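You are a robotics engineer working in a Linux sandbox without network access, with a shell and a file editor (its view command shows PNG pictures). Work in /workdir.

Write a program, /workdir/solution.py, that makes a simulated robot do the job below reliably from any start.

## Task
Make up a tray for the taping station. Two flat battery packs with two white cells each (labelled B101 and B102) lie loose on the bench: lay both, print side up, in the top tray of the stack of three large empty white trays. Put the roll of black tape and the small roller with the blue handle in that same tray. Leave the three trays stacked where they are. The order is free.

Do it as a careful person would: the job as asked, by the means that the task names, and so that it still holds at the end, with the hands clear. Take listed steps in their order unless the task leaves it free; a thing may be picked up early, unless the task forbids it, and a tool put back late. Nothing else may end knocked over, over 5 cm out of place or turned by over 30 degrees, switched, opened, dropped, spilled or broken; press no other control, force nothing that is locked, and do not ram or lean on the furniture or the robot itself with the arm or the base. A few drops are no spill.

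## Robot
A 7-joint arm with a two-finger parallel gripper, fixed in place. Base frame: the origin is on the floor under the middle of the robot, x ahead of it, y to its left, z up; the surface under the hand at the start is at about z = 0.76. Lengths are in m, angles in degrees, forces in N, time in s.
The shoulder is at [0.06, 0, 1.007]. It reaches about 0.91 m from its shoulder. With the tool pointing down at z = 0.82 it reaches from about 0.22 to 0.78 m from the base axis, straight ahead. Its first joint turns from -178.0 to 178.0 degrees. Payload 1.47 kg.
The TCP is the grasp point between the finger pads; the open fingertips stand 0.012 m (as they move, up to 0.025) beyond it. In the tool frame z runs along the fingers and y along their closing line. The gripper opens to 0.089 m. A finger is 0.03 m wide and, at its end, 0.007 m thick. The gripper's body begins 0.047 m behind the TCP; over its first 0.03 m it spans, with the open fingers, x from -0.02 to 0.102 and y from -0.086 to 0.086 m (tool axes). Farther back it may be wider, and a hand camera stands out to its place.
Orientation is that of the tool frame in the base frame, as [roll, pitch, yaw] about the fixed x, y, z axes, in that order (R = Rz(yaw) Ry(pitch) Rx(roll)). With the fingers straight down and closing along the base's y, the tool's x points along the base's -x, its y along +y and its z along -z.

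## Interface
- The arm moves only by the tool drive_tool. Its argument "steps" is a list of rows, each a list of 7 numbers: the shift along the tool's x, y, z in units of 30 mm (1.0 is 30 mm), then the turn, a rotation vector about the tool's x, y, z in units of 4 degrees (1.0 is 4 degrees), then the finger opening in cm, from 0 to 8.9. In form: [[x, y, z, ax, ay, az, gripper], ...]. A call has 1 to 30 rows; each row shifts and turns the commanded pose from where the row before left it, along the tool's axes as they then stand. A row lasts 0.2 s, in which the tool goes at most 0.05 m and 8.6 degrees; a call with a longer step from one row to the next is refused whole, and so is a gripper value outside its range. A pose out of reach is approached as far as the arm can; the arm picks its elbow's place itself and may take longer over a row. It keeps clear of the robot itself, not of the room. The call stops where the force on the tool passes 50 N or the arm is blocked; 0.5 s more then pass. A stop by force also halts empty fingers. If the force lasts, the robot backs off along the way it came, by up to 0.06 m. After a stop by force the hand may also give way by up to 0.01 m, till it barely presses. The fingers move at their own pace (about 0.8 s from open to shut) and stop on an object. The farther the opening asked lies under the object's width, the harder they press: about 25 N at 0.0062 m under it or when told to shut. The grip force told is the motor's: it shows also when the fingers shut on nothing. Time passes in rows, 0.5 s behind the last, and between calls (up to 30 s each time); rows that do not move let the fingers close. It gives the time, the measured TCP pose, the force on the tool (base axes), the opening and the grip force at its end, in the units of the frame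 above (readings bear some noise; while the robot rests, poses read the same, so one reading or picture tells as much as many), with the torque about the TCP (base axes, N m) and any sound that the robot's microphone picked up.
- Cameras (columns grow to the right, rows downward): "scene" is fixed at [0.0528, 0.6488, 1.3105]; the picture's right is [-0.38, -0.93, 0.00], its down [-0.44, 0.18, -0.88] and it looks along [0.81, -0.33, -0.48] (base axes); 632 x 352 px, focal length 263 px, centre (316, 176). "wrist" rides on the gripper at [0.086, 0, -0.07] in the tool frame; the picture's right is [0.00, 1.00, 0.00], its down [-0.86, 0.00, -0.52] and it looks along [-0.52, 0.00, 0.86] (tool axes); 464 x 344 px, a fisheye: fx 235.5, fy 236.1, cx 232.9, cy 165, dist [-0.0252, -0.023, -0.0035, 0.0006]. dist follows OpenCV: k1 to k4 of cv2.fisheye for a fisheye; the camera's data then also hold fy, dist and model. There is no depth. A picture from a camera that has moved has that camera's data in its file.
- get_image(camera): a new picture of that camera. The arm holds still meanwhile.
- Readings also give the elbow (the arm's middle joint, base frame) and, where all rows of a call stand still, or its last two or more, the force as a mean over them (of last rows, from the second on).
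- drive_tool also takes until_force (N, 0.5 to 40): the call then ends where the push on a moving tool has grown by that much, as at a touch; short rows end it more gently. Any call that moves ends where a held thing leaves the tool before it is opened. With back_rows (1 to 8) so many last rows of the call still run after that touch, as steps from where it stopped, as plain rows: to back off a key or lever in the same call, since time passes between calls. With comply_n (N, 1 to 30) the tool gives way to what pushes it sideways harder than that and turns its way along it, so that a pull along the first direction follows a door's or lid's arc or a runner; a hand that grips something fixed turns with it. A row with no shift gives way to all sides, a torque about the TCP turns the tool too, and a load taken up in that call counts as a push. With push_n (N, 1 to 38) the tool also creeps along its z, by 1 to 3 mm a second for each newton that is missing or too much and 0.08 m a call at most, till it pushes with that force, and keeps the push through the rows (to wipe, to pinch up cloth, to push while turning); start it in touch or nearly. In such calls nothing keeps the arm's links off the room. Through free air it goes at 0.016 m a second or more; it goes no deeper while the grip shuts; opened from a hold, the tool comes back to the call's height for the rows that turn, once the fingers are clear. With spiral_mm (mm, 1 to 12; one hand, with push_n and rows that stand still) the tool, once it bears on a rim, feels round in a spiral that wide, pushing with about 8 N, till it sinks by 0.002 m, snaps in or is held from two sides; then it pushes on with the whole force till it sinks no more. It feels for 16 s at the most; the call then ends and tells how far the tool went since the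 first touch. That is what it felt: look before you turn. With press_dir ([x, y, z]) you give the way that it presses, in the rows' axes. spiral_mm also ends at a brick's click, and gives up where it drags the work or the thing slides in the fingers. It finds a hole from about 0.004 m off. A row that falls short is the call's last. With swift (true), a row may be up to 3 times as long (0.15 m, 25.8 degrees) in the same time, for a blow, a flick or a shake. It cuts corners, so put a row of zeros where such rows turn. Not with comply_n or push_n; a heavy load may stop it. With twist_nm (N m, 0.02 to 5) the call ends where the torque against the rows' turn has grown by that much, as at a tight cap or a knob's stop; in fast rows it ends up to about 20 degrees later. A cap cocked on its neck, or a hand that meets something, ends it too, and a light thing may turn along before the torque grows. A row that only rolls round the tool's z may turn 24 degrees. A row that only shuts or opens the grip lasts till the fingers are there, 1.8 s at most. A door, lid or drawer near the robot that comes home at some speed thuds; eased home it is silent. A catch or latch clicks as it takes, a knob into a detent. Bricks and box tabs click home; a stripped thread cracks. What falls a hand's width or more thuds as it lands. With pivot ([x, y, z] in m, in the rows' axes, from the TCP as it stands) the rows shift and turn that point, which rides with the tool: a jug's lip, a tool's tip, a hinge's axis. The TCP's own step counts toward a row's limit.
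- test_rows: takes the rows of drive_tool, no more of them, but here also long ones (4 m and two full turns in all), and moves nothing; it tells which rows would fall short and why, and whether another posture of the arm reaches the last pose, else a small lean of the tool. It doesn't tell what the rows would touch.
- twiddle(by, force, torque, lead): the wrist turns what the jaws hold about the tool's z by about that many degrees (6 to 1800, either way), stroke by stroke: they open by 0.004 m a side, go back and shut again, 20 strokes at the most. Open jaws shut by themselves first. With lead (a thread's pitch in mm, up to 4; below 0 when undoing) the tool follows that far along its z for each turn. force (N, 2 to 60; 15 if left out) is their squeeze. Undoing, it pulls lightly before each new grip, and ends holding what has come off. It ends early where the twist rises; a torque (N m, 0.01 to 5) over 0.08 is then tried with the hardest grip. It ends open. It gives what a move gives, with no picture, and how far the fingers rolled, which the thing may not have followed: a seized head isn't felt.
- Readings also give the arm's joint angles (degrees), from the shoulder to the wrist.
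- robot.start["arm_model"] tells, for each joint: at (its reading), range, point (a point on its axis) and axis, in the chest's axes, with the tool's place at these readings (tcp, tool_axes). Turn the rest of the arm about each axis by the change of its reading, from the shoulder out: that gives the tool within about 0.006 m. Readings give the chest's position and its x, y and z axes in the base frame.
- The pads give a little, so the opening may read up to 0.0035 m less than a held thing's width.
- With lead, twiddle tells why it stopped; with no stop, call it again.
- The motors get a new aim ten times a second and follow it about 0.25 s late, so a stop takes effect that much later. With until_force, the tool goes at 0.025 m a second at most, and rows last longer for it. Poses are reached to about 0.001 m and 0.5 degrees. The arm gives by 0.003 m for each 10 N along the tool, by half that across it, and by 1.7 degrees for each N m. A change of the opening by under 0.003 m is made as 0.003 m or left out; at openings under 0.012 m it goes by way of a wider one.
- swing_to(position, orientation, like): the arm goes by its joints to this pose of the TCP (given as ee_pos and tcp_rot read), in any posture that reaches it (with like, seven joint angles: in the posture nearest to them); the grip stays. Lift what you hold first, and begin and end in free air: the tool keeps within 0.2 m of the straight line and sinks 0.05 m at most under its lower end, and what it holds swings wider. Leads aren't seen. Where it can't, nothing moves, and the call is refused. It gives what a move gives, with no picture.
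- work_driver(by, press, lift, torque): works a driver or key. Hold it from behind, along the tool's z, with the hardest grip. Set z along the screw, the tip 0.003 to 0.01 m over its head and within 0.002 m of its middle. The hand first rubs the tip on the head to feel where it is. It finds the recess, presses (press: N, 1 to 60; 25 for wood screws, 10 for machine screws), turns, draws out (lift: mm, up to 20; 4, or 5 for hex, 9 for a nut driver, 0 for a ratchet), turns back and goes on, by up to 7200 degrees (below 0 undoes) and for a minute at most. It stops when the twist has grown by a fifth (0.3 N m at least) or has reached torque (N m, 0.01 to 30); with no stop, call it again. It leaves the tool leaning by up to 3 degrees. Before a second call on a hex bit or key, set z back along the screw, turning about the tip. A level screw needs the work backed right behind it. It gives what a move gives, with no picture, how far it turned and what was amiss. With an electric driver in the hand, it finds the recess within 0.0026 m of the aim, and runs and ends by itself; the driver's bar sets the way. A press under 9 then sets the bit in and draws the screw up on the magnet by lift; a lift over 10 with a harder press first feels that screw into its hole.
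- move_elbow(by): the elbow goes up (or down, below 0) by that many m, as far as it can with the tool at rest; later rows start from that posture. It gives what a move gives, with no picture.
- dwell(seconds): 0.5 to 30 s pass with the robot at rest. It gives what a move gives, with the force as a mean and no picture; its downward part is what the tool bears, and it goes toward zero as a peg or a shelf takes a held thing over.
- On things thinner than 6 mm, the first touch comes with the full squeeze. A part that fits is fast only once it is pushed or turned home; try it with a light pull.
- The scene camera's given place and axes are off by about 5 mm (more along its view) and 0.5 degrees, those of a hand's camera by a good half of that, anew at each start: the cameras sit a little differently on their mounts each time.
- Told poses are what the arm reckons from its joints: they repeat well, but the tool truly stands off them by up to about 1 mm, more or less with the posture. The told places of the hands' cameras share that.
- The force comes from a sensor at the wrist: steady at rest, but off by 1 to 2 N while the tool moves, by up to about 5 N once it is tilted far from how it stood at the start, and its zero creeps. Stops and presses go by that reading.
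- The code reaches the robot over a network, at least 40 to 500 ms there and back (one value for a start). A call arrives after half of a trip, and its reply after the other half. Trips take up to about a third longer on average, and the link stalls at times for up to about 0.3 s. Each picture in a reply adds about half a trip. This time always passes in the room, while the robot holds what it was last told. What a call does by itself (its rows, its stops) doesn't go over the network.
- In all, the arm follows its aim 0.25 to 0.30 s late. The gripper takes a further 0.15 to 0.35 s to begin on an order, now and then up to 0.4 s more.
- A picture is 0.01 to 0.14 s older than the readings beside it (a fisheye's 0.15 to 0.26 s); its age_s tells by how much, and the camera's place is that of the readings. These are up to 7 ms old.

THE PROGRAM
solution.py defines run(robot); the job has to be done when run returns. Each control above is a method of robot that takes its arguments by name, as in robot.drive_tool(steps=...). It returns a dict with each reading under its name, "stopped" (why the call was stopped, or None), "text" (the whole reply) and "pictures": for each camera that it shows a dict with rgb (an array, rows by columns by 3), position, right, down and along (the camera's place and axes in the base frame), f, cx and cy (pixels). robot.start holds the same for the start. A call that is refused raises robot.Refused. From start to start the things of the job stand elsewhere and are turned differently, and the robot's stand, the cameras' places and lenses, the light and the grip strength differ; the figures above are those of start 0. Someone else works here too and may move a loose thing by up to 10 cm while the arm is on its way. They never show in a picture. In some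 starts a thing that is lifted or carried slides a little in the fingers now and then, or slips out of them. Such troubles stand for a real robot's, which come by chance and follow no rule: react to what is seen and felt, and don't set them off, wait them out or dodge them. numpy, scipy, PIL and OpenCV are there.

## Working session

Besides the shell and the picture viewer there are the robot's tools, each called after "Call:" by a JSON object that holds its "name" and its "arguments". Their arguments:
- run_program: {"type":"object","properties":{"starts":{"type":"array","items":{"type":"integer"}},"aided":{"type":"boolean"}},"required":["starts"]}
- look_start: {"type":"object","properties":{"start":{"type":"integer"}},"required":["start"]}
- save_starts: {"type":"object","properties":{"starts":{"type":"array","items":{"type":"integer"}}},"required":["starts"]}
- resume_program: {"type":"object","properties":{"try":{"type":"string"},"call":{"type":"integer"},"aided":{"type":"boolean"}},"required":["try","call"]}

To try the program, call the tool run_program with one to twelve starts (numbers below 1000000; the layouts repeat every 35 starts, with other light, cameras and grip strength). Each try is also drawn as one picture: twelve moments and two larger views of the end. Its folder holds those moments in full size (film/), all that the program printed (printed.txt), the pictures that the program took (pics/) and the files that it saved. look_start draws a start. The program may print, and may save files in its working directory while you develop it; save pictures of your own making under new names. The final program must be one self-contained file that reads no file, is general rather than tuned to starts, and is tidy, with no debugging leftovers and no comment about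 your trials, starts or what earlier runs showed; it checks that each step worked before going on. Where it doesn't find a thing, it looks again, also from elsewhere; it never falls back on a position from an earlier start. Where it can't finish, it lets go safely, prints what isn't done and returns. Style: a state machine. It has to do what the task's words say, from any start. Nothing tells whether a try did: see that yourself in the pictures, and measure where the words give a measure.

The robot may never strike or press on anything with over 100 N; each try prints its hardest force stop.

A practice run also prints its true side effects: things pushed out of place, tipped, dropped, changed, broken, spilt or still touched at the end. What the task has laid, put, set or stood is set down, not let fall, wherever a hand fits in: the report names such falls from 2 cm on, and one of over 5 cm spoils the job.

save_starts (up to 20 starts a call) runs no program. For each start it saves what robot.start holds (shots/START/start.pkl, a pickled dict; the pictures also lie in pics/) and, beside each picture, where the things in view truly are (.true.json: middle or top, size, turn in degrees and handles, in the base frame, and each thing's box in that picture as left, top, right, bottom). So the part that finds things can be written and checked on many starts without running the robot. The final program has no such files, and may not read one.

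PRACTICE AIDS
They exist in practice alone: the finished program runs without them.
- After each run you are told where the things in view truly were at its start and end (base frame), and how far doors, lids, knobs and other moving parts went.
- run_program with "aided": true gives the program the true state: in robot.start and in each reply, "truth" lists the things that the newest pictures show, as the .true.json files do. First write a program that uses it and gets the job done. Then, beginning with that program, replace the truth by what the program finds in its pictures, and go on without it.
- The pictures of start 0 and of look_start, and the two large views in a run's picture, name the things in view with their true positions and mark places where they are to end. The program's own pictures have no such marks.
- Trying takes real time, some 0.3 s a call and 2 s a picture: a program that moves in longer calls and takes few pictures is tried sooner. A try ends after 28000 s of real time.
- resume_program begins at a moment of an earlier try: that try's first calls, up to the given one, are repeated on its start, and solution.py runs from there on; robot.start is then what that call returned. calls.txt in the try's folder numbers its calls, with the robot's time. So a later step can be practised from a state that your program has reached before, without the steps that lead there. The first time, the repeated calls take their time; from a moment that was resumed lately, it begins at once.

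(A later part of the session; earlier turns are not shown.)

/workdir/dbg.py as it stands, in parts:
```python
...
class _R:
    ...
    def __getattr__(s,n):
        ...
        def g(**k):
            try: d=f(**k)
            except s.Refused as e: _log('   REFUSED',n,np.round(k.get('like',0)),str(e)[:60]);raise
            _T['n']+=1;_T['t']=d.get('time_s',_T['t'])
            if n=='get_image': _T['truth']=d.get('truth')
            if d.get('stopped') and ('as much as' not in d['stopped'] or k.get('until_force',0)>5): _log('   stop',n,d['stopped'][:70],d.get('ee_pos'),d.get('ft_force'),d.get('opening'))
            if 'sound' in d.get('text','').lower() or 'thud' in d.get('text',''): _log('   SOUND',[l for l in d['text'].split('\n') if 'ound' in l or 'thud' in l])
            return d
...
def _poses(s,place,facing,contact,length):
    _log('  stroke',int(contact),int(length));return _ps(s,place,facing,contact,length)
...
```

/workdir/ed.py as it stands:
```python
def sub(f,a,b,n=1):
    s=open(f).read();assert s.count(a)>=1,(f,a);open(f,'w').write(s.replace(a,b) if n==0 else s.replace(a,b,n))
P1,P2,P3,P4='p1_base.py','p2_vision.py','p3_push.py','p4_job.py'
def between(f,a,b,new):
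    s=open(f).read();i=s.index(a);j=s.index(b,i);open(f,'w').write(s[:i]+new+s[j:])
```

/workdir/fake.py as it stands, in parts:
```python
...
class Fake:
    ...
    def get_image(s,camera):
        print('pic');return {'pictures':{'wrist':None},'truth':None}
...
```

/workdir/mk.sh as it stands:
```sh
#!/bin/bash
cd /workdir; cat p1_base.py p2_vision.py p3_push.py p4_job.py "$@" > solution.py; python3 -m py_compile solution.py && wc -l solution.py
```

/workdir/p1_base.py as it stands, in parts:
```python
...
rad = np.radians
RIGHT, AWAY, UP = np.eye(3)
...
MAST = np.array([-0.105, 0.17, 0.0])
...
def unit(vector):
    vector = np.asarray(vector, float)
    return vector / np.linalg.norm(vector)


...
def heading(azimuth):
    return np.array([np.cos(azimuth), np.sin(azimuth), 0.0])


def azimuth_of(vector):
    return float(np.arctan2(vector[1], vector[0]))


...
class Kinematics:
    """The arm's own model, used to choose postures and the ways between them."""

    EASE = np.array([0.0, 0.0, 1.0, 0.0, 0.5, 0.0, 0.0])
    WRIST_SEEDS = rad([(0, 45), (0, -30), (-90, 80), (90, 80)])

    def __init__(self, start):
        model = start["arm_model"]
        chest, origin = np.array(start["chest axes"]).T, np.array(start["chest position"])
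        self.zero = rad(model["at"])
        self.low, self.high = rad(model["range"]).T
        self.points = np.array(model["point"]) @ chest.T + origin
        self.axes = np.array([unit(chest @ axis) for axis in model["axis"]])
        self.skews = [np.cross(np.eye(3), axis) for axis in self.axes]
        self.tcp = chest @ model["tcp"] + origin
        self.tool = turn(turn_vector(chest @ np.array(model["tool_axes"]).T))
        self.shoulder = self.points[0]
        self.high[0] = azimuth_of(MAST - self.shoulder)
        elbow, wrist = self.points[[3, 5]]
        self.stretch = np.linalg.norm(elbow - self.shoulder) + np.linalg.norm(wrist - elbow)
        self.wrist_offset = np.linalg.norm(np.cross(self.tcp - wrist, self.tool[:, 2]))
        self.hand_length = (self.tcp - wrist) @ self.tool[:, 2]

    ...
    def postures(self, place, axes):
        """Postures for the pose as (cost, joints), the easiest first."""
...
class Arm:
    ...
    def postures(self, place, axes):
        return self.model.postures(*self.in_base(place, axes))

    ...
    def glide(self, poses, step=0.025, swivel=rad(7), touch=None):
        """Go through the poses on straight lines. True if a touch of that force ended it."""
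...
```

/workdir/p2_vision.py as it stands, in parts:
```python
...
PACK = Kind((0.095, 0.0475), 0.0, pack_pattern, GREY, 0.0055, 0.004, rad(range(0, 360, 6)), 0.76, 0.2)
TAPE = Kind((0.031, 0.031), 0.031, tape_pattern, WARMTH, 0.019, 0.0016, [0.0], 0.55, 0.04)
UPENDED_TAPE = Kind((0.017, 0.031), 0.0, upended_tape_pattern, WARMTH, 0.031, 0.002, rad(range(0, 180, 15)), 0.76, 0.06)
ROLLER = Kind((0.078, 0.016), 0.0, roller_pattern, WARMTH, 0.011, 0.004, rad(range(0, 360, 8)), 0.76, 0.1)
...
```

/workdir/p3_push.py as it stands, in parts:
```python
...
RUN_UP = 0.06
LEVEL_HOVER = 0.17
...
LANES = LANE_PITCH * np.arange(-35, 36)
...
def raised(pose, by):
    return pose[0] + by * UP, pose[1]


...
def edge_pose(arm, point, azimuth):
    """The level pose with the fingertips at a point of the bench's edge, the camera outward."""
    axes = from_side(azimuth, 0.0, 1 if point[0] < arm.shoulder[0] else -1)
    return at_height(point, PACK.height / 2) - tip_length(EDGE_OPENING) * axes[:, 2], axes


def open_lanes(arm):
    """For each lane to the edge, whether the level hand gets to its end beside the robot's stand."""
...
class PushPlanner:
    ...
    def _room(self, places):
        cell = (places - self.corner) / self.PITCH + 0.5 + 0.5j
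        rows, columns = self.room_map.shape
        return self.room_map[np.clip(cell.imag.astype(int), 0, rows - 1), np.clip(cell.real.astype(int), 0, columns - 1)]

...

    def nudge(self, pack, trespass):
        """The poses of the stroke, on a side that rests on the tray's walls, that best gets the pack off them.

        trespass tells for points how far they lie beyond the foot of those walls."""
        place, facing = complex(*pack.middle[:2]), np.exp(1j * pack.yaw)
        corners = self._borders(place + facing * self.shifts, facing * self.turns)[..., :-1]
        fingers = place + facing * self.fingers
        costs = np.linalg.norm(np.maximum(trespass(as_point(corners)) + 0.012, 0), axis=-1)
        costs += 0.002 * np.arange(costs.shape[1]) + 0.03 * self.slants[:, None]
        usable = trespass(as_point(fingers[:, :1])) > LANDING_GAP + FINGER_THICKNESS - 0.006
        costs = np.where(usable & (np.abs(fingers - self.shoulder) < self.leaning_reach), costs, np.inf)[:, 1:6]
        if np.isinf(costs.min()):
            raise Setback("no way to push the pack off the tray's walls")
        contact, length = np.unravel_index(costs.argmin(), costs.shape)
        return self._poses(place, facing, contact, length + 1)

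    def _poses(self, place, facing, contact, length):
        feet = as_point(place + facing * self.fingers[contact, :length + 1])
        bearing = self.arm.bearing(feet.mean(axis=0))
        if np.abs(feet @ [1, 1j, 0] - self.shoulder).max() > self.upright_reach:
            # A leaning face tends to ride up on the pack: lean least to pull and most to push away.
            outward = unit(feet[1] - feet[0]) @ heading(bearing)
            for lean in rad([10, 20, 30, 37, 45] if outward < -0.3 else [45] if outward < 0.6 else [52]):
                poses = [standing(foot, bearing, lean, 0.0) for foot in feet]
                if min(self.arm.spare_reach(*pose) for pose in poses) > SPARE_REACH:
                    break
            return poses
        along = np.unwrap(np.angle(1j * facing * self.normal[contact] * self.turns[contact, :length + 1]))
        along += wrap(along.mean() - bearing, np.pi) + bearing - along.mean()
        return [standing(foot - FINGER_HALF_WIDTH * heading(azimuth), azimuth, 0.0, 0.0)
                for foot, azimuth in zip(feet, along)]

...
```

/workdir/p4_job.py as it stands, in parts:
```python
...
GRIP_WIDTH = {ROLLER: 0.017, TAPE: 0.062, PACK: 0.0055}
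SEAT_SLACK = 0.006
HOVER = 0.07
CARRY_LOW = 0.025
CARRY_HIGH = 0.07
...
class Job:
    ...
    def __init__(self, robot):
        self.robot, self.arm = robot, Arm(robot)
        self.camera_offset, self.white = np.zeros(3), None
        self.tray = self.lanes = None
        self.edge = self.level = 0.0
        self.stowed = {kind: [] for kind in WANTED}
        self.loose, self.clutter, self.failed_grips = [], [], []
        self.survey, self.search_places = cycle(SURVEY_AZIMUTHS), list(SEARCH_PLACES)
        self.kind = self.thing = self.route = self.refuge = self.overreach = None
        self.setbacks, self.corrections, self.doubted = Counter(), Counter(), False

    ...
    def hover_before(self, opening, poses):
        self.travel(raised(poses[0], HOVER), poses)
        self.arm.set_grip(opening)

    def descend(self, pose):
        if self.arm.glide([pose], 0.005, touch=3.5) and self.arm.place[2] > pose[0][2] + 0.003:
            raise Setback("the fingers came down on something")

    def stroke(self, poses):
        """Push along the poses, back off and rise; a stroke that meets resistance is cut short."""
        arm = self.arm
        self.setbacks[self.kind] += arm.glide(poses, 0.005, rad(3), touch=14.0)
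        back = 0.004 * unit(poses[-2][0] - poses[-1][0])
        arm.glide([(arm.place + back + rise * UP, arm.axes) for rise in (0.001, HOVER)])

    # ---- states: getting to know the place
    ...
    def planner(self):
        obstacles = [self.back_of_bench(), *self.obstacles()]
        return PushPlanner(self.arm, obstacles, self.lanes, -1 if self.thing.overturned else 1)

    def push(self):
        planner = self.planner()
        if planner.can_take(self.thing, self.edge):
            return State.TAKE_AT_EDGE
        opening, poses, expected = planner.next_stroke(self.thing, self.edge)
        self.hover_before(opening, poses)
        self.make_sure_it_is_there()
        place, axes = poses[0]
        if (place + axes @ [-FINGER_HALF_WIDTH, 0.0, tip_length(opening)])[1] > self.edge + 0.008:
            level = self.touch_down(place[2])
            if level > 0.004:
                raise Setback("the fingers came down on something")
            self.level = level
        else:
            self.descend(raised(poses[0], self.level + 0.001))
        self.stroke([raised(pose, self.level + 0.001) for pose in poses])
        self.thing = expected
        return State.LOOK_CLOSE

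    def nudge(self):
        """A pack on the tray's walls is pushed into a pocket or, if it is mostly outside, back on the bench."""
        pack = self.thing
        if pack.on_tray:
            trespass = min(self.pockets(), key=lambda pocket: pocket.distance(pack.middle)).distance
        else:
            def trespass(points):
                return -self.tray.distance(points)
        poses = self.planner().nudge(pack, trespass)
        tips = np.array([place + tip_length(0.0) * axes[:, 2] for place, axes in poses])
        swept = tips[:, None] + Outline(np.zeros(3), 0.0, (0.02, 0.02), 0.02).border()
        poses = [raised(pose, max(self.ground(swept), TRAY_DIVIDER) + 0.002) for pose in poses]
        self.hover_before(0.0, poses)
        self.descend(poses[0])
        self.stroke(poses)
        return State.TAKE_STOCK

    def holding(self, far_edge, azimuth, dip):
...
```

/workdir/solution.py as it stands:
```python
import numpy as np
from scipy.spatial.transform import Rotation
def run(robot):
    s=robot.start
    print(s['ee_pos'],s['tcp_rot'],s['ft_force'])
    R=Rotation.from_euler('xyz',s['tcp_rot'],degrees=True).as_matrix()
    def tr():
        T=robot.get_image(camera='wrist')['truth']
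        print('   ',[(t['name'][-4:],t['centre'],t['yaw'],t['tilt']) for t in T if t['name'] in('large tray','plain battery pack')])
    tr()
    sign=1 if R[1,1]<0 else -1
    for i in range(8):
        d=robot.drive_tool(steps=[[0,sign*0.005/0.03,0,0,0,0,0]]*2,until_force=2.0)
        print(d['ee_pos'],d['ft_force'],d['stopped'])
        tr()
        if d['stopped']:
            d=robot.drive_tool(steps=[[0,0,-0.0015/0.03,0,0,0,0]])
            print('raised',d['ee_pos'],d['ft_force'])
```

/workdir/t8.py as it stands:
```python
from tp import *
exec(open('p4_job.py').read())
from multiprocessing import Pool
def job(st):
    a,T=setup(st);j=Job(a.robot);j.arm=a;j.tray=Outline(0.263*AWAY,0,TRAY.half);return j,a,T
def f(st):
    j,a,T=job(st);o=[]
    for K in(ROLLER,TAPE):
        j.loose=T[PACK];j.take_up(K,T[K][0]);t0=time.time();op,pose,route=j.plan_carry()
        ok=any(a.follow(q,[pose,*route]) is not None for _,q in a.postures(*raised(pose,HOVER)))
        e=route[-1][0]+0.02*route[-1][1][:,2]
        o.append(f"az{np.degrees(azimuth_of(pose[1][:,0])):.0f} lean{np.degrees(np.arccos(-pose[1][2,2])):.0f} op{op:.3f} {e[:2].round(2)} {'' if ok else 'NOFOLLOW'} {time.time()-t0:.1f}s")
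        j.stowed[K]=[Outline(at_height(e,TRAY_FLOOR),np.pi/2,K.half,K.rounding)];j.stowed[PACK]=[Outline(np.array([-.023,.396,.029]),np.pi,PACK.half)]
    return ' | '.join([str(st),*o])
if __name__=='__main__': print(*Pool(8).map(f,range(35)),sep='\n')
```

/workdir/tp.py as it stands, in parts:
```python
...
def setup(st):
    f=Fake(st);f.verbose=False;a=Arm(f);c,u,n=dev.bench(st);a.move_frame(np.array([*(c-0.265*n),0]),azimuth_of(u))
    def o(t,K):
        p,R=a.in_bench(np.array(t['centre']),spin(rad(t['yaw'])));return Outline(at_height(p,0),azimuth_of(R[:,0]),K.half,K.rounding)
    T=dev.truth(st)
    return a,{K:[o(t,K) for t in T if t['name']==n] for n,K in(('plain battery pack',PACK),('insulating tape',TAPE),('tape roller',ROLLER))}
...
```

```bash
cd /workdir && cat > /tmp/e.py <<'E'
from ed import *
sub(P2,"rad(range(0, 180, 15)), 0.76, 0.06)","rad(range(0, 180, 15)), 0.55, 0.06)")
sub(P1,"""        self.high[0] = azimuth_of(MAST - self.shoulder)
""","""        self.high[0] = azimuth_of(MAST - self.shoulder)
        self.low[5] = self.WRIST_FOLD
""")
sub(P1,"""    WRIST_SEEDS = rad(""","""    WRIST_FOLD = rad(-62)
    WRIST_SEEDS = rad(""")
sub(P3,"""            outward = unit(feet[1] - feet[0]) @ heading(bearing)
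            for lean in rad([10, 20, 30, 37, 45] if outward < -0.3 else [45] if outward < 0.6 else [52]):
""","""            outward = unit(feet[1] - feet[0]) @ heading(bearing)
            body_is_free = self._room((feet - 0.06 * heading(bearing)) @ [1, 1j, 0]).min() > 0.09
            for lean in rad([10, 20, 30, 37, 45] if outward < -0.3 else [52 if outward > 0.6 and body_is_free else 45]):
""")
sub(P3,'''    def nudge(self, pack, trespass):
        """The poses of the stroke, on a side that rests on the tray's walls, that best gets the pack off them.

        trespass tells for points how far they lie beyond the foot of those walls."""
''','''    def nudge(self, pack, trespass, jammed):
        """The stroke, on a side that rests on the tray's walls, that best gets the pack off them: its way, its poses.

        trespass tells for points how far they lie beyond the foot of those walls; jammed lists ways that failed."""
''')
sub(P3,"""        costs += 0.002 * np.arange(costs.shape[1]) + 0.03 * self.slants[:, None]
""","""        costs += 0.002 * np.arange(costs.shape[1]) + 0.03 * self.slants[:, None]
        costs += sum(0.03 * (np.abs(self.fingers[:, 2:3] - way) < 0.04) for way in jammed)
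""")
sub(P3,"""        return self._poses(place, facing, contact, length + 1)
""","""        return self.fingers[contact, 2], self._poses(place, facing, contact, length + 1)
""")
sub(P4,'''    def stroke(self, poses):
        """Push along the poses, back off and rise; a stroke that meets resistance is cut short."""
        arm = self.arm
        self.setbacks[self.kind] += arm.glide(poses, 0.005, rad(3), touch=14.0)
        back = 0.004 * unit(poses[-2][0] - poses[-1][0])
        arm.glide([(arm.place + back + rise * UP, arm.axes) for rise in (0.001, HOVER)])
''','''    def stroke(self, poses, force=14.0):
        """Push along the poses, back off and rise. True if that much resistance cut the stroke short."""
        arm = self.arm
        resisted = arm.glide(poses, 0.005, rad(3), touch=force)
        back = 0.004 * unit(poses[-2][0] - poses[-1][0])
        arm.glide([(arm.place + back + rise * UP, arm.axes) for rise in (0.001, HOVER)])
        return resisted
''')
sub(P4,"        self.stroke([raised(pose, self.level + 0.001) for pose in poses])\n","        self.setbacks[PACK] += self.stroke([raised(pose, self.level + 0.001) for pose in poses])\n")
sub(P4,"        poses = self.planner().nudge(pack, trespass)\n","        way, poses = self.planner().nudge(pack, trespass, self.jammed)\n")
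sub(P4,"""TRAY_DIVIDER) + 0.002) for pose in poses]
        self.hover_before(0.0, poses)
        self.descend(poses[0])
        self.stroke(poses)
""","""TRAY_DIVIDER) + 0.002) for pose in poses]
        self.hover_before(0.0, poses)
        self.descend(poses[0])
        if self.stroke(poses, STACK_HOLDS):
            self.jammed.append(way)
""")
sub(P4,"SEAT_SLACK = 0.006\n","SEAT_SLACK = 0.006\nSTACK_HOLDS = 2.2\n")
sub(P4,"self.loose, self.clutter, self.failed_grips = [], [], []","self.loose, self.clutter, self.failed_grips, self.jammed = [], [], [], []")
sub('dbg.py',"k.get('until_force',0)>5)","k.get('until_force',0)>5 or k.get('until_force',0)==2.2)")
E
PYTHONPATH=. python3 /tmp/e.py && cat > /tmp/t.py <<'E'
from tp import *
from multiprocessing import Pool
def f(st):
    a,T=setup(st);L=open_lanes(a);o=f"{st} "+''.join('#' if x else '.' for x in L)
    u=LANES[L&(LANES<0)].max()-0.04
    b=edge_pose(a,np.array([u,-RUN_UP,0]),np.pi/2)
    return o+' '+str([(round(c,1),np.degrees(q).round().astype(int).tolist()) for c,q in a.postures(*raised(b,LEVEL_HOVER))])
print(*Pool(8).map(f,range(0,35,3)),sep='\n')
E
OMP_NUM_THREADS=1 PYTHONPATH=. python3 /tmp/t.py; OMP_NUM_THREADS=1 python3 t8.py | grep -c NOFOLLOW
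```

```text
0Traceback (most recent call last):
  File "/tmp/t.py", line 1, in <module>
    from tp import *
  File "/workdir/tp.py", line 1, in <module>
    from fake import *
  File "/workdir/fake.py", line 1, in <module>
    import dev,numpy as np
  File "/workdir/dev.py", line 1, in <module>
    import json,pickle,numpy as np,cv2
ModuleNotFoundError: No module named 'cv2'
```

```bash
cd /workdir && cp /tmp/t.py tl.py && OMP_NUM_THREADS=1 python3 tl.py
```

```text
0 ################..................................##############....... [(0.6, [90, 11, -2, 146, -91, 89, 66])]
3 .##################...............................################..... [(0.8, [81, 10, -2, 146, -100, 85, 67]), (7.5, [124, 55, -42, 132, 99, -57, -96])]
6 .##################...............................################..... [(0.8, [81, 10, -2, 146, -100, 85, 67]), (7.5, [124, 55, -42, 132, 99, -57, -96])]
9 ############......................................#############........ [(3.2, [64, 43, 65, 132, -122, 116, 51])]
12 ###################...............................################..... [(0.6, [90, 9, -2, 147, -91, 89, 67])]
15 ##############....................................###########.......... [(0.8, [81, 10, -2, 146, -100, 85, 67]), (7.5, [124, 55, -42, 132, 98, -57, -95])]
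18 ###########.......................................#############........ [(4.3, [68, 54, 71, 130, -125, 129, 48])]
21 ##############....................................###########.......... [(0.8, [81, 10, -2, 146, -100, 85, 67]), (7.5, [124, 55, -42, 132, 99, -57, -96])]
24 ################..................................#############........ [(0.8, [82, 12, -2, 144, -99, 85, 66]), (7.1, [123, 56, -42, 130, 100, -57, -98])]
27 ################..................................#############........ [(0.8, [82, 12, -2, 144, -99, 85, 66]), (7.1, [123, 56, -42, 130, 100, -57, -98])]
30 .##################...............................################..... [(0.8, [81, 10, -2, 146, -100, 85, 67]), (7.5, [124, 55, -42, 132, 98, -57, -95])]
33 ........#########.................................##################### [(4.8, [77, 63, 73, 124, -128, 138, 45])]
```

```bash
cd /workdir && ./mk.sh dbg.py slip.py
```

```text
1626 solution.py
```

Call:
{"name": "run_program", "arguments": {"starts": [6,24,34,32,23,27], "aided": true}}

```text
start 6: the program ran to its end; ended at 687 s after 352 calls; force stops 0; side effects: none; picture: runs/027_start6/film.png
truly, at the start (base frame, m): plain battery pack middle [0.567, 0.414, 0.763], turned -148.0 degrees; large tray middle [0.715, -0.045, 0.794], turned -90.0 degrees; plain battery pack middle [0.546, -0.307, 0.763], turned -170.0 degrees; insulating tape middle [0.532, 0.241, 0.769], turned 11.0 degrees; tape roller middle [0.666, -0.456, 0.769], turned 161.0 degrees; large battery tray middle [0.715, -0.045, 0.781], turned -90.0 degrees; large battery tray middle [0.715, -0.045, 0.768], turned -90.0 degrees; lead of pack b one zero two middle [0.537, 0.321, 0.762], turned to -0.9 degrees (shut 0.0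, open 90.0); tape strip middle [0.732, -0.222, 0.761], turned -89.0 degrees; laid tape strip middle [0.502, -0.355, 0.766], turned -170.0 degrees; tape strip middle [0.75, -0.221, 0.761], turned -89.0 degrees; laid tape strip middle [0.544, 0.353, 0.766], turned -148.0 degrees; tape strip middle [0.768, -0.221, 0.761], turned -89.0 degrees; lead of pack b one zero one middle [0.484, -0.382, 0.762], turned to -0.9 degrees (shut 0.0, open 90.0); tape strip middle [0.786, -0.22, 0.761], turned -89.0 degrees
truly, at the end (base frame, m): plain battery pack middle [0.595, 0.008, 0.8], turned 79.0 degrees; large tray middle [0.713, -0.047, 0.794], turned -89.0 degrees; plain battery pack middle [0.844, -0.02, 0.792], turned 91.0 degrees; insulating tape middle [0.755, 0.0, 0.798], turned -16.0 degrees; tape roller middle [0.805, -0.144, 0.801], turned -178.0 degrees; laid tape strip middle [0.566, 0.067, 0.808], turned 79.0 degrees; large battery tray middle [0.713, -0.047, 0.781], turned -89.0 degrees; roller wheel middle [0.74, -0.146, 0.801], turned to 149.1 degrees (shut 0.0, open 360.0); large battery tray middle [0.714, -0.047, 0.768], turned -89.0 degrees; lead of pack b one zero one middle [0.779, 0.053, 0.791], turned to -1.2 degrees (shut 0.0, open 90.0); laid tape strip middle [0.803, 0.032, 0.795], turned 91.0 degrees; tape strip middle [0.732, -0.222, 0.761], turned -89.0 degrees; tape strip middle [0.75, -0.221, 0.761], turned -89.0 degrees; tape strip middle [0.768, -0.221, 0.761], turned -89.0 degrees; tape strip middle [0.786, -0.22, 0.761], turned -89.0 degrees; tape strip middle [0.804, -0.22, 0.761], turned -89.0 degrees
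truly, parts that move: lead of pack b one zero two turns from 0 (shut) to 90 (open) degrees: -0.9 at the start, -6.4 to -0.9 on the way, -6.4 at the end; lead of pack b one zero one turns from 0 (shut) to 90 (open) degrees: -0.9 at the start, -2.6 to -0.9 on the way, -1.2 at the end; roller wheel turns from 0 (shut) to 360 (open) degrees: -0 at the start, -0 to 160.8 on the way, 149.1 at the end; right margin of the tape sheet turns from 0 (shut) to 90 (open) degrees: -0 at the start, -0 to -0 on the way, -0 at the end; probe clamp lever turns from -3 (shut) to 80 (open) degrees: 80 at the start, 80 to 80 on the way, 80 at the end; left margin of the tape sheet turns from 0 (shut) to 90 (open) degrees: -0 at the start, -0 to -0 on the way, -0 at the end; lead of pack b one zero seven turns from 0 (shut) to 90 (open) degrees: -0.4 at the start, -0.4 to -0.4 on the way, -0.4 at the end; left margin of the part-used tape sheet turns from 0 (shut) to 90 (open) degrees: -0 at the start, -0 to -0 on the way, -0 at the end
SET_DOWN: forced
SET_DOWN: forced
LAY_DOWN: forced
Not done: the battery pack does not lie flat in the tray.

start 24: the program ran to its end; ended at 615 s after 319 calls; force stops 0; side effects: none; picture: runs/027_start24/film.png
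truly, at the start (base frame, m): plain battery pack middle [0.598, 0.363, 0.763], turned -20.0 degrees; large tray middle [0.715, -0.095, 0.794], turned -90.0 degrees; plain battery pack middle [0.619, -0.437, 0.763], turned -128.0 degrees; insulating tape middle [0.541, 0.195, 0.769], turned -151.0 degrees; tape roller middle [0.588, -0.282, 0.769], turned -12.0 degrees; roller wheel middle [0.652, -0.295, 0.772], turned to -0.0 degrees (shut 0.0, open 360.0); large battery tray middle [0.715, -0.095, 0.781], turned -90.0 degrees; large battery tray middle [0.715, -0.095, 0.768], turned -90.0 degrees; tape strip middle [0.732, -0.272, 0.761], turned -89.0 degrees; tape strip middle [0.75, -0.271, 0.761], turned -89.0 degrees
truly, at the end (base frame, m): plain battery pack middle [0.849, -0.071, 0.792], turned 90.0 degrees; large tray middle [0.715, -0.095, 0.794], turned -90.0 degrees; plain battery pack middle [0.607, -0.127, 0.792], turned 92.0 degrees; insulating tape middle [0.748, -0.13, 0.803], turned 155.0 degrees; tape roller middle [0.804, -0.193, 0.798], turned -1.0 degrees; laid tape strip middle [0.566, -0.077, 0.795], turned 92.0 degrees; large battery tray middle [0.715, -0.095, 0.781], turned -90.0 degrees; large battery tray middle [0.715, -0.095, 0.768], turned -90.0 degrees; lead of pack b one zero two middle [0.786, 0.003, 0.791], turned to -1.2 degrees (shut 0.0, open 90.0); laid tape strip middle [0.809, -0.019, 0.795], turned 90.0 degrees; tape strip middle [0.732, -0.272, 0.761], turned -89.0 degrees; roller wheel middle [0.869, -0.195, 0.801], turned to -1.7 degrees (shut 0.0, open 360.0); tape strip middle [0.75, -0.271, 0.761], turned -89.0 degrees; tape strip middle [0.768, -0.271, 0.761], turned -89.0 degrees; tape strip middle [0.786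, -0.27, 0.761], turned -89.0 degrees; tape strip middle [0.804, -0.27, 0.761], turned -89.0 degrees
truly, parts that move: roller wheel turns from 0 (shut) to 360 (open) degrees: -0 at the start, -2.4 to 0.2 on the way, -1.7 at the end; lead of pack b one zero one turns from 0 (shut) to 90 (open) degrees: -0.9 at the start, -5.6 to -0.9 on the way, -0.9 at the end; left margin of the tape sheet turns from 0 (shut) to 90 (open) degrees: -0 at the start, -0 to -0 on the way, -0 at the end; right margin of the tape sheet turns from 0 (shut) to 90 (open) degrees: -0 at the start, -0 to -0 on the way, -0 at the end; probe clamp lever turns from -3 (shut) to 80 (open) degrees: 80 at the start, 80 to 80 on the way, 80 at the end; lead of pack b one zero two turns from 0 (shut) to 90 (open) degrees: -0.9 at the start, -2.8 to -0.8 on the way, -1.2 at the end; lead of pack b one zero seven turns from 0 (shut) to 90 (open) degrees: -0.4 at the start, -0.4 to -0.4 on the way, -0.4 at the end; ioniser switch turns from 0 (shut) to 90 (open) degrees: 0 at the start, 0 to 0 on the way, 0 at the end
SET_DOWN: forced
LAY_DOWN: forced
SET_DOWN: forced
The tray is made up.

start 34: the program ran to its end; ended at 809 s after 400 calls; force stops 0; side effects: none; picture: runs/027_start34/film.png
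truly, at the start (base frame, m): plain battery pack middle [0.627, 0.343, 0.763], turned -39.0 degrees; large tray middle [0.765, -0.095, 0.794], turned -90.0 degrees; plain battery pack middle [0.586, -0.531, 0.763], turned 52.0 degrees; insulating tape middle [0.528, 0.17, 0.769], turned -71.0 degrees; tape roller middle [0.675, -0.286, 0.769], turned -9.0 degrees; large battery tray middle [0.765, -0.095, 0.781], turned -90.0 degrees; large battery tray middle [0.765, -0.095, 0.768], turned -90.0 degrees; laid tape strip middle [0.692, 0.341, 0.766], turned -39.0 degrees
truly, at the end (base frame, m): plain battery pack middle [0.713, -0.07, 0.792], turned 90.0 degrees; large tray middle [0.765, -0.095, 0.794], turned -90.0 degrees; plain battery pack middle [0.9, -0.068, 0.792], turned 90.0 degrees; insulating tape middle [0.81, -0.047, 0.798], turned 37.0 degrees; tape roller middle [0.854, -0.193, 0.803], turned 0.0 degrees; laid tape strip middle [0.674, -0.018, 0.795], turned 90.0 degrees; large battery tray middle [0.765, -0.095, 0.781], turned -90.0 degrees; large battery tray middle [0.765, -0.095, 0.768], turned -90.0 degrees; lead of pack b one zero one middle [0.838, 0.006, 0.791], turned to -0.6 degrees (shut 0.0, open 90.0); laid tape strip middle [0.861, -0.016, 0.795], turned 90.0 degrees; roller wheel middle [0.919, -0.191, 0.805], turned to 84.0 degrees (shut 0.0, open 360.0); tape strip middle [0.782, -0.272, 0.761], turned -89.0 degrees; tape strip middle [0.8, -0.271, 0.761], turned -89.0 degrees; tape strip middle [0.818, -0.271, 0.761], turned -89.0 degrees; tape strip middle [0.836, -0.27, 0.761], turned -89.0 degrees; tape strip middle [0.854, -0.27, 0.761], turned -89.0 degrees
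truly, parts that move: roller wheel turns from 0 (shut) to 360 (open) degrees: -0 at the start, -0.2 to 92.4 on the way, 84 at the end; lead of pack b one zero one turns from 0 (shut) to 90 (open) degrees: -0.9 at the start, -2.7 to 1.7 on the way, -0.6 at the end; left margin of the tape sheet turns from 0 (shut) to 90 (open) degrees: -0 at the start, -0 to -0 on the way, -0 at the end; right margin of the tape sheet turns from 0 (shut) to 90 (open) degrees: -0 at the start, -0 to -0 on the way, -0 at the end; probe clamp lever turns from -3 (shut) to 80 (open) degrees: 80 at the start, 80 to 80 on the way, 80 at the end; lead of pack b one zero two turns from 0 (shut) to 90 (open) degrees: -0.9 at the start, -3.2 to 2.4 on the way, -1.2 at the end; lead of pack b one zero seven turns from 0 (shut) to 90 (open) degrees: -0.4 at the start, -0.4 to -0.4 on the way, -0.4 at the end; left margin of the part-used tape sheet turns from 0 (shut) to 90 (open) degrees: -0 at the start, -0 to -0 on the way, -0 at the end
SET_DOWN: forced
LAY_DOWN: forced flip
PICK_UP: the roll of tape is no longer where it was seen
SET_DOWN: forced
LAY_DOWN: it slipped out of the fingers
The tray is made up.

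start 32: the program ran to its end; ended at 717 s after 400 calls; force stops 0; side effects: none; picture: runs/027_start32/film.png
truly, at the start (base frame, m): plain battery pack middle [0.56, 0.363, 0.763], turned 153.0 degrees; large tray middle [0.715, -0.095, 0.794], turned -90.0 degrees; plain battery pack middle [0.611, -0.582, 0.763], turned -172.0 degrees; insulating tape middle [0.555, 0.149, 0.769], turned 124.0 degrees; tape roller middle [0.526, -0.375, 0.769], turned -129.0 degrees; roller wheel middle [0.485, -0.426, 0.772], turned to -0.0 degrees (shut 0.0, open 360.0); laid tape strip middle [0.565, -0.629, 0.766], turned -172.0 degrees; lead of pack b one zero one middle [0.546, -0.655, 0.762], turned to -0.9 degrees (shut 0.0, open 90.0)
truly, at the end (base frame, m): plain battery pack middle [0.663, -0.069, 0.792], turned 90.0 degrees; large tray middle [0.715, -0.095, 0.794], turned -90.0 degrees; plain battery pack middle [0.849, -0.07, 0.792], turned 90.0 degrees; insulating tape middle [0.752, -0.05, 0.798], turned 20.0 degrees; tape roller middle [0.809, -0.193, 0.798], turned -180.0 degrees; laid tape strip middle [0.623, -0.017, 0.795], turned 90.0 degrees; large battery tray middle [0.715, -0.095, 0.781], turned -90.0 degrees; roller wheel middle [0.744, -0.193, 0.802], turned to 186.5 degrees (shut 0.0, open 360.0); large battery tray middle [0.715, -0.095, 0.768], turned -90.0 degrees; lead of pack b one zero one middle [0.787, 0.004, 0.791], turned to -1.2 degrees (shut 0.0, open 90.0); laid tape strip middle [0.81, -0.018, 0.795], turned 90.0 degrees; tape strip middle [0.732, -0.272, 0.761], turned -89.0 degrees; tape strip middle [0.75, -0.271, 0.761], turned -89.0 degrees; tape strip middle [0.768, -0.271, 0.761], turned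 -89.0 degrees; tape strip middle [0.786, -0.27, 0.761], turned -89.0 degrees; tape strip middle [0.804, -0.27, 0.761], turned -89.0 degrees
truly, parts that move: roller wheel turns from 0 (shut) to 360 (open) degrees: -0 at the start, -0 to 187.7 on the way, 186.5 at the end; lead of pack b one zero one turns from 0 (shut) to 90 (open) degrees: -0.9 at the start, -2.8 to -0.9 on the way, -1.2 at the end; right margin of the tape sheet turns from 0 (shut) to 90 (open) degrees: -0 at the start, -0 to -0 on the way, -0 at the end; left margin of the tape sheet turns from 0 (shut) to 90 (open) degrees: -0 at the start, -0 to -0 on the way, -0 at the end; probe clamp lever turns from -3 (shut) to 80 (open) degrees: 80 at the start, 80 to 80 on the way, 80 at the end; lead of pack b one zero two turns from 0 (shut) to 90 (open) degrees: -0.9 at the start, -2.9 to 2.5 on the way, -0.5 at the end; lead of pack b one zero seven turns from 0 (shut) to 90 (open) degrees: -0.4 at the start, -0.4 to -0.4 on the way, -0.4 at the end; left margin of the part-used tape sheet turns from 0 (shut) to 90 (open) degrees: -0 at the start, -0 to -0 on the way, -0 at the end
SET_DOWN: forced
SET_DOWN: forced
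PICK_UP: the roll of tape is no longer where it was seen
LAY_DOWN: forced flip
The tray is made up.

start 23: the program ran to its end; ended at 452 s after 292 calls; force stops 0; side effects: big tray was pushed out of place; pack was dropped, not set down; picture: runs/027_start23/film.png
truly, at the start (base frame, m): plain battery pack middle [0.61, 0.353, 0.763], turned -23.0 degrees; large tray middle [0.765, -0.095, 0.794], turned -90.0 degrees; plain battery pack middle [0.568, -0.542, 0.763], turned 129.0 degrees; insulating tape middle [0.661, 0.141, 0.769], turned -29.0 degrees; tape roller middle [0.671, -0.346, 0.769], turned 110.0 degrees; roller wheel middle [0.648, -0.285, 0.772], turned to -0.0 degrees (shut 0.0, open 360.0); lead of pack b one zero one middle [0.472, -0.525, 0.762], turned to -0.9 degrees (shut 0.0, open 90.0); laid tape strip middle [0.504, -0.527, 0.766], turned 129.0 degrees
truly, at the end (base frame, m): plain battery pack middle [0.816, -0.02, 0.805], turned 113.0 degrees; large tray middle [0.774, -0.147, 0.794], turned -86.0 degrees; plain battery pack middle [0.635, -0.358, 0.788], turned 94.0 degrees; insulating tape middle [0.631, -0.2, 0.798], turned 24.0 degrees; tape roller middle [0.864, -0.243, 0.798], turned -175.0 degrees; lead of pack b one zero two middle [0.729, 0.025, 0.81], turned to -3.6 degrees (shut 0.0, open 90.0); laid tape strip middle [0.759, 0.013, 0.812], turned 113.0 degrees; large battery tray middle [0.772, -0.147, 0.781], turned -86.0 degrees; large battery tray middle [0.77, -0.147, 0.768], turned -86.0 degrees; roller wheel middle [0.799, -0.249, 0.801], turned to 87.5 degrees (shut 0.0, open 360.0); laid tape strip middle [0.592, -0.312, 0.805], turned 94.0 degrees; tape strip middle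 [0.785, -0.31, 0.761], turned -87.0 degrees; tape strip middle [0.803, -0.309, 0.761], turned -87.0 degrees; tape strip middle [0.821, -0.308, 0.761], turned -87.0 degrees
truly, parts that move: roller wheel turns from 0 (shut) to 360 (open) degrees: -0 at the start, -0 to 87.5 on the way, 87.5 at the end; lead of pack b one zero one turns from 0 (shut) to 90 (open) degrees: -0.9 at the start, -4.8 to 2.2 on the way, 1.9 at the end; right margin of the tape sheet turns from 0 (shut) to 90 (open) degrees: -0 at the start, -0 to -0 on the way, -0 at the end; left margin of the tape sheet turns from 0 (shut) to 90 (open) degrees: -0 at the start, -0 to -0 on the way, -0 at the end; probe clamp lever turns from -3 (shut) to 80 (open) degrees: 80 at the start, 80 to 80 on the way, 80 at the end; lead of pack b one zero two turns from 0 (shut) to 90 (open) degrees: -0.9 at the start, -4.7 to -0.8 on the way, -3.6 at the end; lead of pack b one zero seven turns from 0 (shut) to 90 (open) degrees: -0.4 at the start, -0.4 to -0.4 on the way, -0.4 at the end; left margin of the part-used tape sheet turns from 0 (shut) to 90 (open) degrees: -0 at the start, -0 to -0 on the way, -0 at the end
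SET_DOWN: forced
LAY_DOWN: forced
SET_DOWN: forced
TAKE_STOCK: the tray is not in sight
TAKE_STOCK: the tray is not in sight
TAKE_STOCK: the tray is not in sight
TAKE_STOCK: the tray is not in sight
TAKE_STOCK: the tray is not in sight
TAKE_STOCK: the tray is not in sight
TAKE_STOCK: the tray is not in sight
TAKE_STOCK: the tray is not in sight
TAKE_STOCK: the tray is not in sight
TAKE_STOCK: the tray is not in sight
TAKE_STOCK: the tray is not in sight
TAKE_STOCK: the tray is not in sight
TAKE_STOCK: the tray is not in sight
TAKE_STOCK: the tray is not in sight
TAKE_STOCK: the tray is not in sight
TAKE_STOCK: the tray is not in sight
TAKE_STOCK: the tray is not in sight
TAKE_STOCK: the tray is not in sight
TAKE_STOCK: the tray is not in sight
TAKE_STOCK: the tray is not in sight
TAKE_STOCK: the tray is not in sight
TAKE_STOCK: the tray is not in sight
TAKE_STOCK: the tray is not in sight
TAKE_STOCK: the tray is not in sight
TAKE_STOCK: the tray is not in sight
TAKE_STOCK: the tray is not in sight
TAKE_STOCK: the tray is not in sight
TAKE_STOCK: the tray is not in sight
TAKE_STOCK: the tray is not in sight
TAKE_STOCK: the tray is not in sight
TAKE_STOCK: the tray is not in sight
TAKE_STOCK: the tray is not in sight
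TAKE_STOCK: the tray is not in sight
TAKE_STOCK: the tray is not in sight
TAKE_STOCK: the tray is not in sight
Not done: a battery pack is not in the tray; a battery pack is not in the tray.

start 27: the program ran to its end; ended at 768 s after 408 calls; force stops 0; side effects: none; picture: runs/027_start27/film.png
truly, at the start (base frame, m): plain battery pack middle [0.581, 0.348, 0.763], turned 129.0 degrees; large tray middle [0.715, -0.095, 0.794], turned -90.0 degrees; plain battery pack middle [0.628, -0.535, 0.763], turned -82.0 degrees; insulating tape middle [0.494, 0.134, 0.769], turned -114.0 degrees; tape roller middle [0.629, -0.327, 0.769], turned 91.0 degrees; large battery tray middle [0.715, -0.095, 0.781], turned -90.0 degrees; large battery tray middle [0.715, -0.095, 0.768], turned -90.0 degrees; lead of pack b one zero two middle [0.486, 0.366, 0.762], turned to -0.9 degrees (shut 0.0, open 90.0); laid tape strip middle [0.518, 0.363, 0.766], turned 129.0 degrees; roller wheel middle [0.628, -0.262, 0.772], turned to -0.0 degrees (shut 0.0, open 360.0)
truly, at the end (base frame, m): plain battery pack middle [0.627, -0.069, 0.792], turned 77.0 degrees; large tray middle [0.715, -0.095, 0.794], turned -90.0 degrees; plain battery pack middle [0.85, -0.072, 0.792], turned 90.0 degrees; insulating tape middle [0.761, -0.054, 0.798], turned 58.0 degrees; tape roller middle [0.807, -0.196, 0.798], turned 179.0 degrees; laid tape strip middle [0.601, -0.009, 0.795], turned 77.0 degrees; large battery tray middle [0.715, -0.095, 0.781], turned -90.0 degrees; roller wheel middle [0.742, -0.195, 0.802], turned to 28.9 degrees (shut 0.0, open 360.0); large battery tray middle [0.715, -0.095, 0.768], turned -90.0 degrees; lead of pack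 b one zero one middle [0.788, 0.002, 0.791], turned to -1.2 degrees (shut 0.0, open 90.0); laid tape strip middle [0.811, -0.02, 0.795], turned 90.0 degrees; tape strip middle [0.732, -0.272, 0.761], turned -89.0 degrees; tape strip middle [0.75, -0.271, 0.761], turned -89.0 degrees; tape strip middle [0.768, -0.271, 0.761], turned -89.0 degrees; tape strip middle [0.786, -0.27, 0.761], turned -89.0 degrees; tape strip middle [0.804, -0.27, 0.761], turned -89.0 degrees
truly, parts that move: lead of pack b one zero two turns from 0 (shut) to 90 (open) degrees: -0.9 at the start, -2.8 to -0 on the way, -1.1 at the end; roller wheel turns from 0 (shut) to 360 (open) degrees: -0 at the start, -0.3 to 30.1 on the way, 28.9 at the end; lead of pack b one zero one turns from 0 (shut) to 90 (open) degrees: -0.9 at the start, -2.8 to 2.4 on the way, -1.2 at the end; right margin of the tape sheet turns from 0 (shut) to 90 (open) degrees: -0 at the start, -0 to -0 on the way, -0 at the end; probe clamp lever turns from -3 (shut) to 80 (open) degrees: 80 at the start, 80 to 80 on the way, 80 at the end; left margin of the tape sheet turns from 0 (shut) to 90 (open) degrees: -0 at the start, -0 to -0 on the way, -0 at the end; emergency stop knob slides from 0 (shut) to 8 (open) mm: 0 at the start, 0 to 0 on the way, 0 at the end; ioniser rotor turns from 0 (shut) to 360 (open) degrees: 0 at the start, 0 to 0 on the way, 0 at the end
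SET_DOWN: forced
LAY_DOWN: it slipped out of the fingers
PICK_UP: the fingers did not get the roll of tape
SET_DOWN: forced
The tray is made up.
```

```bash
cd /workdir && grep -n -A75 "FORCED at.*battery" runs/027_start23/log.txt | cut -c1-260 | grep -v "stroke\|early -0.000\|want" | head -70; echo ......; grep -n -B32 -m1 "tray is not in sight" runs/027_start23/log.txt | cut -c1-260
```

```text
40:[79 146s]   FORCED at [0.1908, 0.1215, 0.1444] battery pack
41-[82 151s]   SETBACK forced [-31.0, 20.0, 4.0, 114.0, 76.0, 18.0, -6.0] [0.1908, 0.1215, 0.1444]
42-[82 151s] RECOVER
43-[82 151s] TAKE_STOCK
44-[85 155s]   seen (-1,261,-0d) roller(99,352,-89d)
45-[85 155s]   true tray(2,261,-0d z34 t0) pack(189,128,170d z32 t17) tape(-234,157,61d z9 t0) roller(101,349,-90d z38 t0)
46-[85 155s] SEARCH
47-[90 160s]   loose (-238,157,0d) (-447,106,66d) clutter (-280,342,90d)[0.04 0.04] (188,256,7d)[0.04 0.17] (-812,145,90d)[0.12 0.15]
48-[92 162s]   seen (-235,157,0d)
49-[92 162s]   true tape(-234,157,61d z9 t0)
50-[92 162s] PICK_UP
51-[96 171s]   opening 0.0603 [-0.2353, 0.1573, 0.0227] [12.0, 41.0, 1.0, 90.0, -1.0, 49.0, 0.0]
52-[97 173s]   FORCED at [-0.1448, 0.1652, 0.0927] roll of tape
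53-[99 176s] RECOVER
54-[100 177s] TAKE_STOCK
55-[102 179s]   seen (-0,262,-0d) roller(100,352,-89d)
56-[102 179s]   true tray(2,261,-0d z34 t0) pack(189,128,170d z32 t17) tape(-206,165,125d z9 t180) roller(101,349,-90d z38 t0)
57-[102 179s] SEARCH
58-[104 181s]   loose (-211,163,1d) (-447,105,66d) clutter (-282,342,90d)[0.04 0.05] (189,259,7d)[0.04 0.16] (-812,148,90d)[0.13 0.15]
59-[106 183s]   seen (-207,165,1d)
60-[106 183s]   true tape(-206,165,125d z9 t180)
61-[106 183s] PICK_UP
62-[110 192s]   opening 0.0615 [-0.2069, 0.165, 0.0227] [11.0, 41.0, 0.0, 89.0, 0.0, 50.0, 0.0]
63-[110 192s] SET_DOWN
64-[112 197s]   early 0.0201
65-[115 202s] TAKE_STOCK
66-[118 205s]   seen (0,261,-1d) roller(100,351,-89d) roll of tape(69,117,0d)
67-[118 205s]   true tray(2,261,-0d z34 t0) pack(195,128,170d z31 t16) tape(73,117,111d z53 t147) roller(101,349,-90d z38 t0)
68-[118 205s] SEARCH
69-[120 207s]   loose (-449,107,66d) clutter (-283,348,90d)[0.04 0.05] (197,260,90d)[0.16 0.04] (-818,142,4d)[0.15 0.12]
70-[122 209s]   seen (-446,105,66d)
71-[122 209s]   true pack(-446,106,67d z3 t0)
75-[132 228s]   seen (-462,110,76d)
76-[132 228s]   true pack(-462,110,76d z3 t0)
80-[143 254s]   seen (-383,131,121d)
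81-[143 254s]   true pack(-382,131,121d z3 t0)
85-[153 274s]   seen (-364,149,135d)
86-[153 274s]   true pack(-364,149,135d z3 t0)
90-[164 299s]   seen (-434,64,160d)
91-[164 299s]   true pack(-434,63,160d z3 t0)
94-[173 318s]   seen (-431,98,179d)
95-[173 318s]   true pack(-430,97,179d z3 t0)
97-[179 331s]    stop drive_tool stopped in row 11: the force on the tool changed by as much as was ask [0.6353, 0.3379, 0.782] [-0.4, 0.6, 0.1] 0.0597
99-[183 337s]   seen (-431,66,180d)
100-[183 337s]   true pack(-430,66,180d z3 t0)
101-[185 338s]   seen (-432,68,180d)
102-[185 338s]   true pack(-430,66,180d z3 t0)
105-[195 358s]   seen (-432,13,-180d)
106-[195 358s]   true pack(-431,12,180d z3 t0)
107-[195 358s] TAKE_AT_EDGE
108-[206 376s]   opening 0.0057 [-0.4317, -0.0313, 0.0028] [66.0, 47.0, -3.0, 126.0, -115.0, 85.0, 84.0]
109-[206 376s] LAY_DOWN
110-[207 376s]   inhand lay_down [-1.0, 0.0, 43.0] at [-431.0, 12.0, 3.0] 180 tilt 0 [66.0, 47.0, -3.0, 126.0, -115.0, 85.0, 84.0]
111-[215 390s]   early 0.0443
112-[217 393s]    SOUND ['heard: thud']
113-[221 405s] TAKE_STOCK
114-[224 410s]   SETBACK the tray is not in sight [-8.0, 11.0, -2.0, 86.0, 4.0, 63.0, -11.0] [-0.0005, 0.159, 0.3548]
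115-[224 410s] RECOVER
......
82-[143 254s]   stroke 15 3
83-[148 264s]   early -0.0003
84-[150 270s]   want (-363,146,136d) lean 0 open 0.0
85-[153 274s]   seen (-364,149,135d)
86-[153 274s]   true pack(-364,149,135d z3 t0)
87-[153 274s]   stroke 11 9
88-[158 284s]   early -0.0003
89-[161 295s]   want (-422,69,173d) lean 45 open 0.0
90-[164 299s]   seen (-434,64,160d)
91-[164 299s]   true pack(-434,63,160d z3 t0)
92-[164 299s]   stroke 15 4
93-[170 314s]   want (-428,96,179d) lean 0 open 0.0
94-[173 318s]   seen (-431,98,179d)
95-[173 318s]   true pack(-430,97,179d z3 t0)
96-[178 328s]   early -0.0002
97-[179 331s]    stop drive_tool stopped in row 11: the force on the tool changed by as much as was ask [0.6353, 0.3379, 0.782] [-0.4, 0.6, 0.1] 0.0597
98-[180 333s]   want (-431,13,-180d) lean 0 open 0.06
99-[183 337s]   seen (-431,66,180d)
100-[183 337s]   true pack(-430,66,180d z3 t0)
101-[185 338s]   seen (-432,68,180d)
102-[185 338s]   true pack(-430,66,180d z3 t0)
103-[190 349s]   early -0.0003
104-[192 354s]   want (-432,13,-180d) lean 0 open 0.06
105-[195 358s]   seen (-432,13,-180d)
106-[195 358s]   true pack(-431,12,180d z3 t0)
107-[195 358s] TAKE_AT_EDGE
108-[206 376s]   opening 0.0057 [-0.4317, -0.0313, 0.0028] [66.0, 47.0, -3.0, 126.0, -115.0, 85.0, 84.0]
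109-[206 376s] LAY_DOWN
110-[207 376s]   inhand lay_down [-1.0, 0.0, 43.0] at [-431.0, 12.0, 3.0] 180 tilt 0 [66.0, 47.0, -3.0, 126.0, -115.0, 85.0, 84.0]
111-[215 390s]   early 0.0443
112-[217 393s]    SOUND ['heard: thud']
113-[221 405s] TAKE_STOCK
114:[224 410s]   SETBACK the tray is not in sight [-8.0, 11.0, -2.0, 86.0, 4.0, 63.0, -11.0] [-0.0005, 0.159, 0.3548]
```

View /workdir/runs/027_start23/film.png

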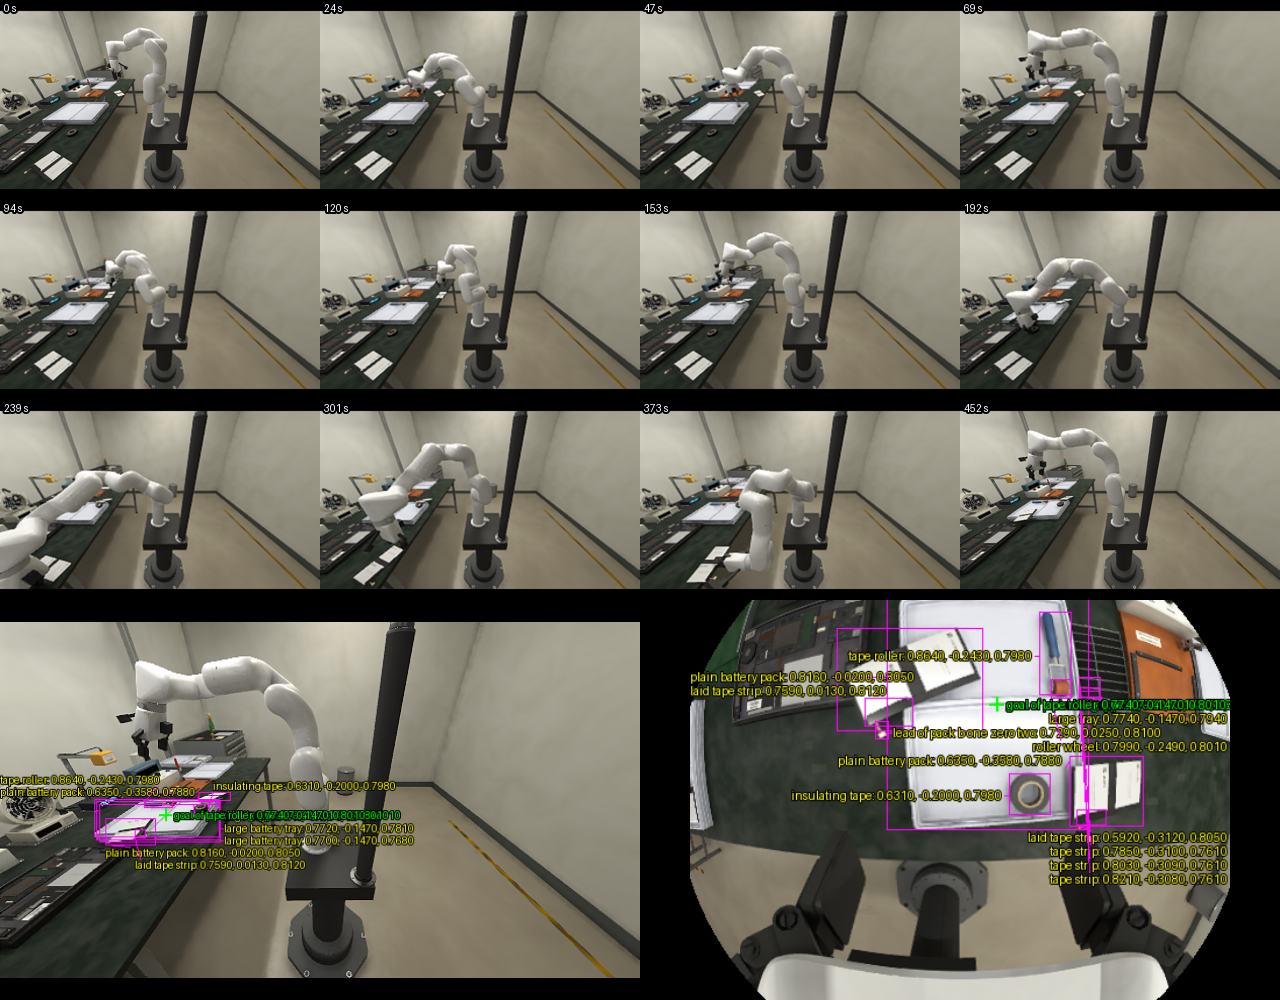

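```bash
cd /workdir && sed -n 204,224p runs/027_start23/calls.txt; cat > solution.py <<'E'
import numpy as np
def run(robot):
    s=robot.start
    print(s['ee_pos'],s['tcp_rot'],s['ft_force'],s['torque'],s['opening'],s['joint angles'])
    for c in('wrist','scene'):
        T=robot.get_image(camera=c)['truth']
        print('   ',[(t['name'][-4:],t['centre'],t['yaw'],t['tilt'],t['foot_top_z']) for t in T if t['name'] in('large tray','plain battery pack')])
E
cat sl.py; grep -h "inhand" runs/02[1-7]*/log.txt | grep "let_down" | cut -c1-110 | awk '{$1="";$2="";print}' | sort | uniq | head -100 | awk '{print $3,$4,$5,$10,$12}' | tr '\n' ';'
```

```text
204 373.1 s drive_tool
205 374.0 s drive_tool
206 375.9 s drive_tool
207 376.0 s get_image
208 380.8 s drive_tool
209 382.3 s swing_to
210 383.7 s swing_to
211 384.8 s swing_to
212 386.2 s swing_to
213 387.4 s swing_to
214 388.7 s swing_to
215 389.8 s drive_tool
216 391.7 s drive_tool
217 393.2 s drive_tool
218 398.0 s drive_tool
219 399.7 s drive_tool
220 403.8 s drive_tool
221 405.2 s drive_tool
222 408.1 s swing_to
223 410.0 s drive_tool
224 410.2 s get_image
import re,glob,sys
from collections import Counter
N=Counter()
for f in sorted(sum([glob.glob(g+'/log.txt') for g in sys.argv[1:]],[])):
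    L=open(f).read().split('\n');st=None
    for i,l in enumerate(L):
        m=re.match(r'\[\d+ (\d+)s\] ([A-Z_]+)$',l)
        if m: st=m[2];N[st]+=1
        if 'SETBACK' in l and ('slipped' in l or 'left the tool' in l) and st!='RECOVER':
            nxt=next((x for x in L[i:] if '  true' in x),'');N['slip'+st]+=1
            print(f[5:-8],st,l[l.rindex('['):],re.sub(r'tray\([^)]*\)','',nxt[nxt.find('true')+4:])[:130])
print({k:v for k,v in N.items() if 'DOWN' in k or 'slip' in k})
```

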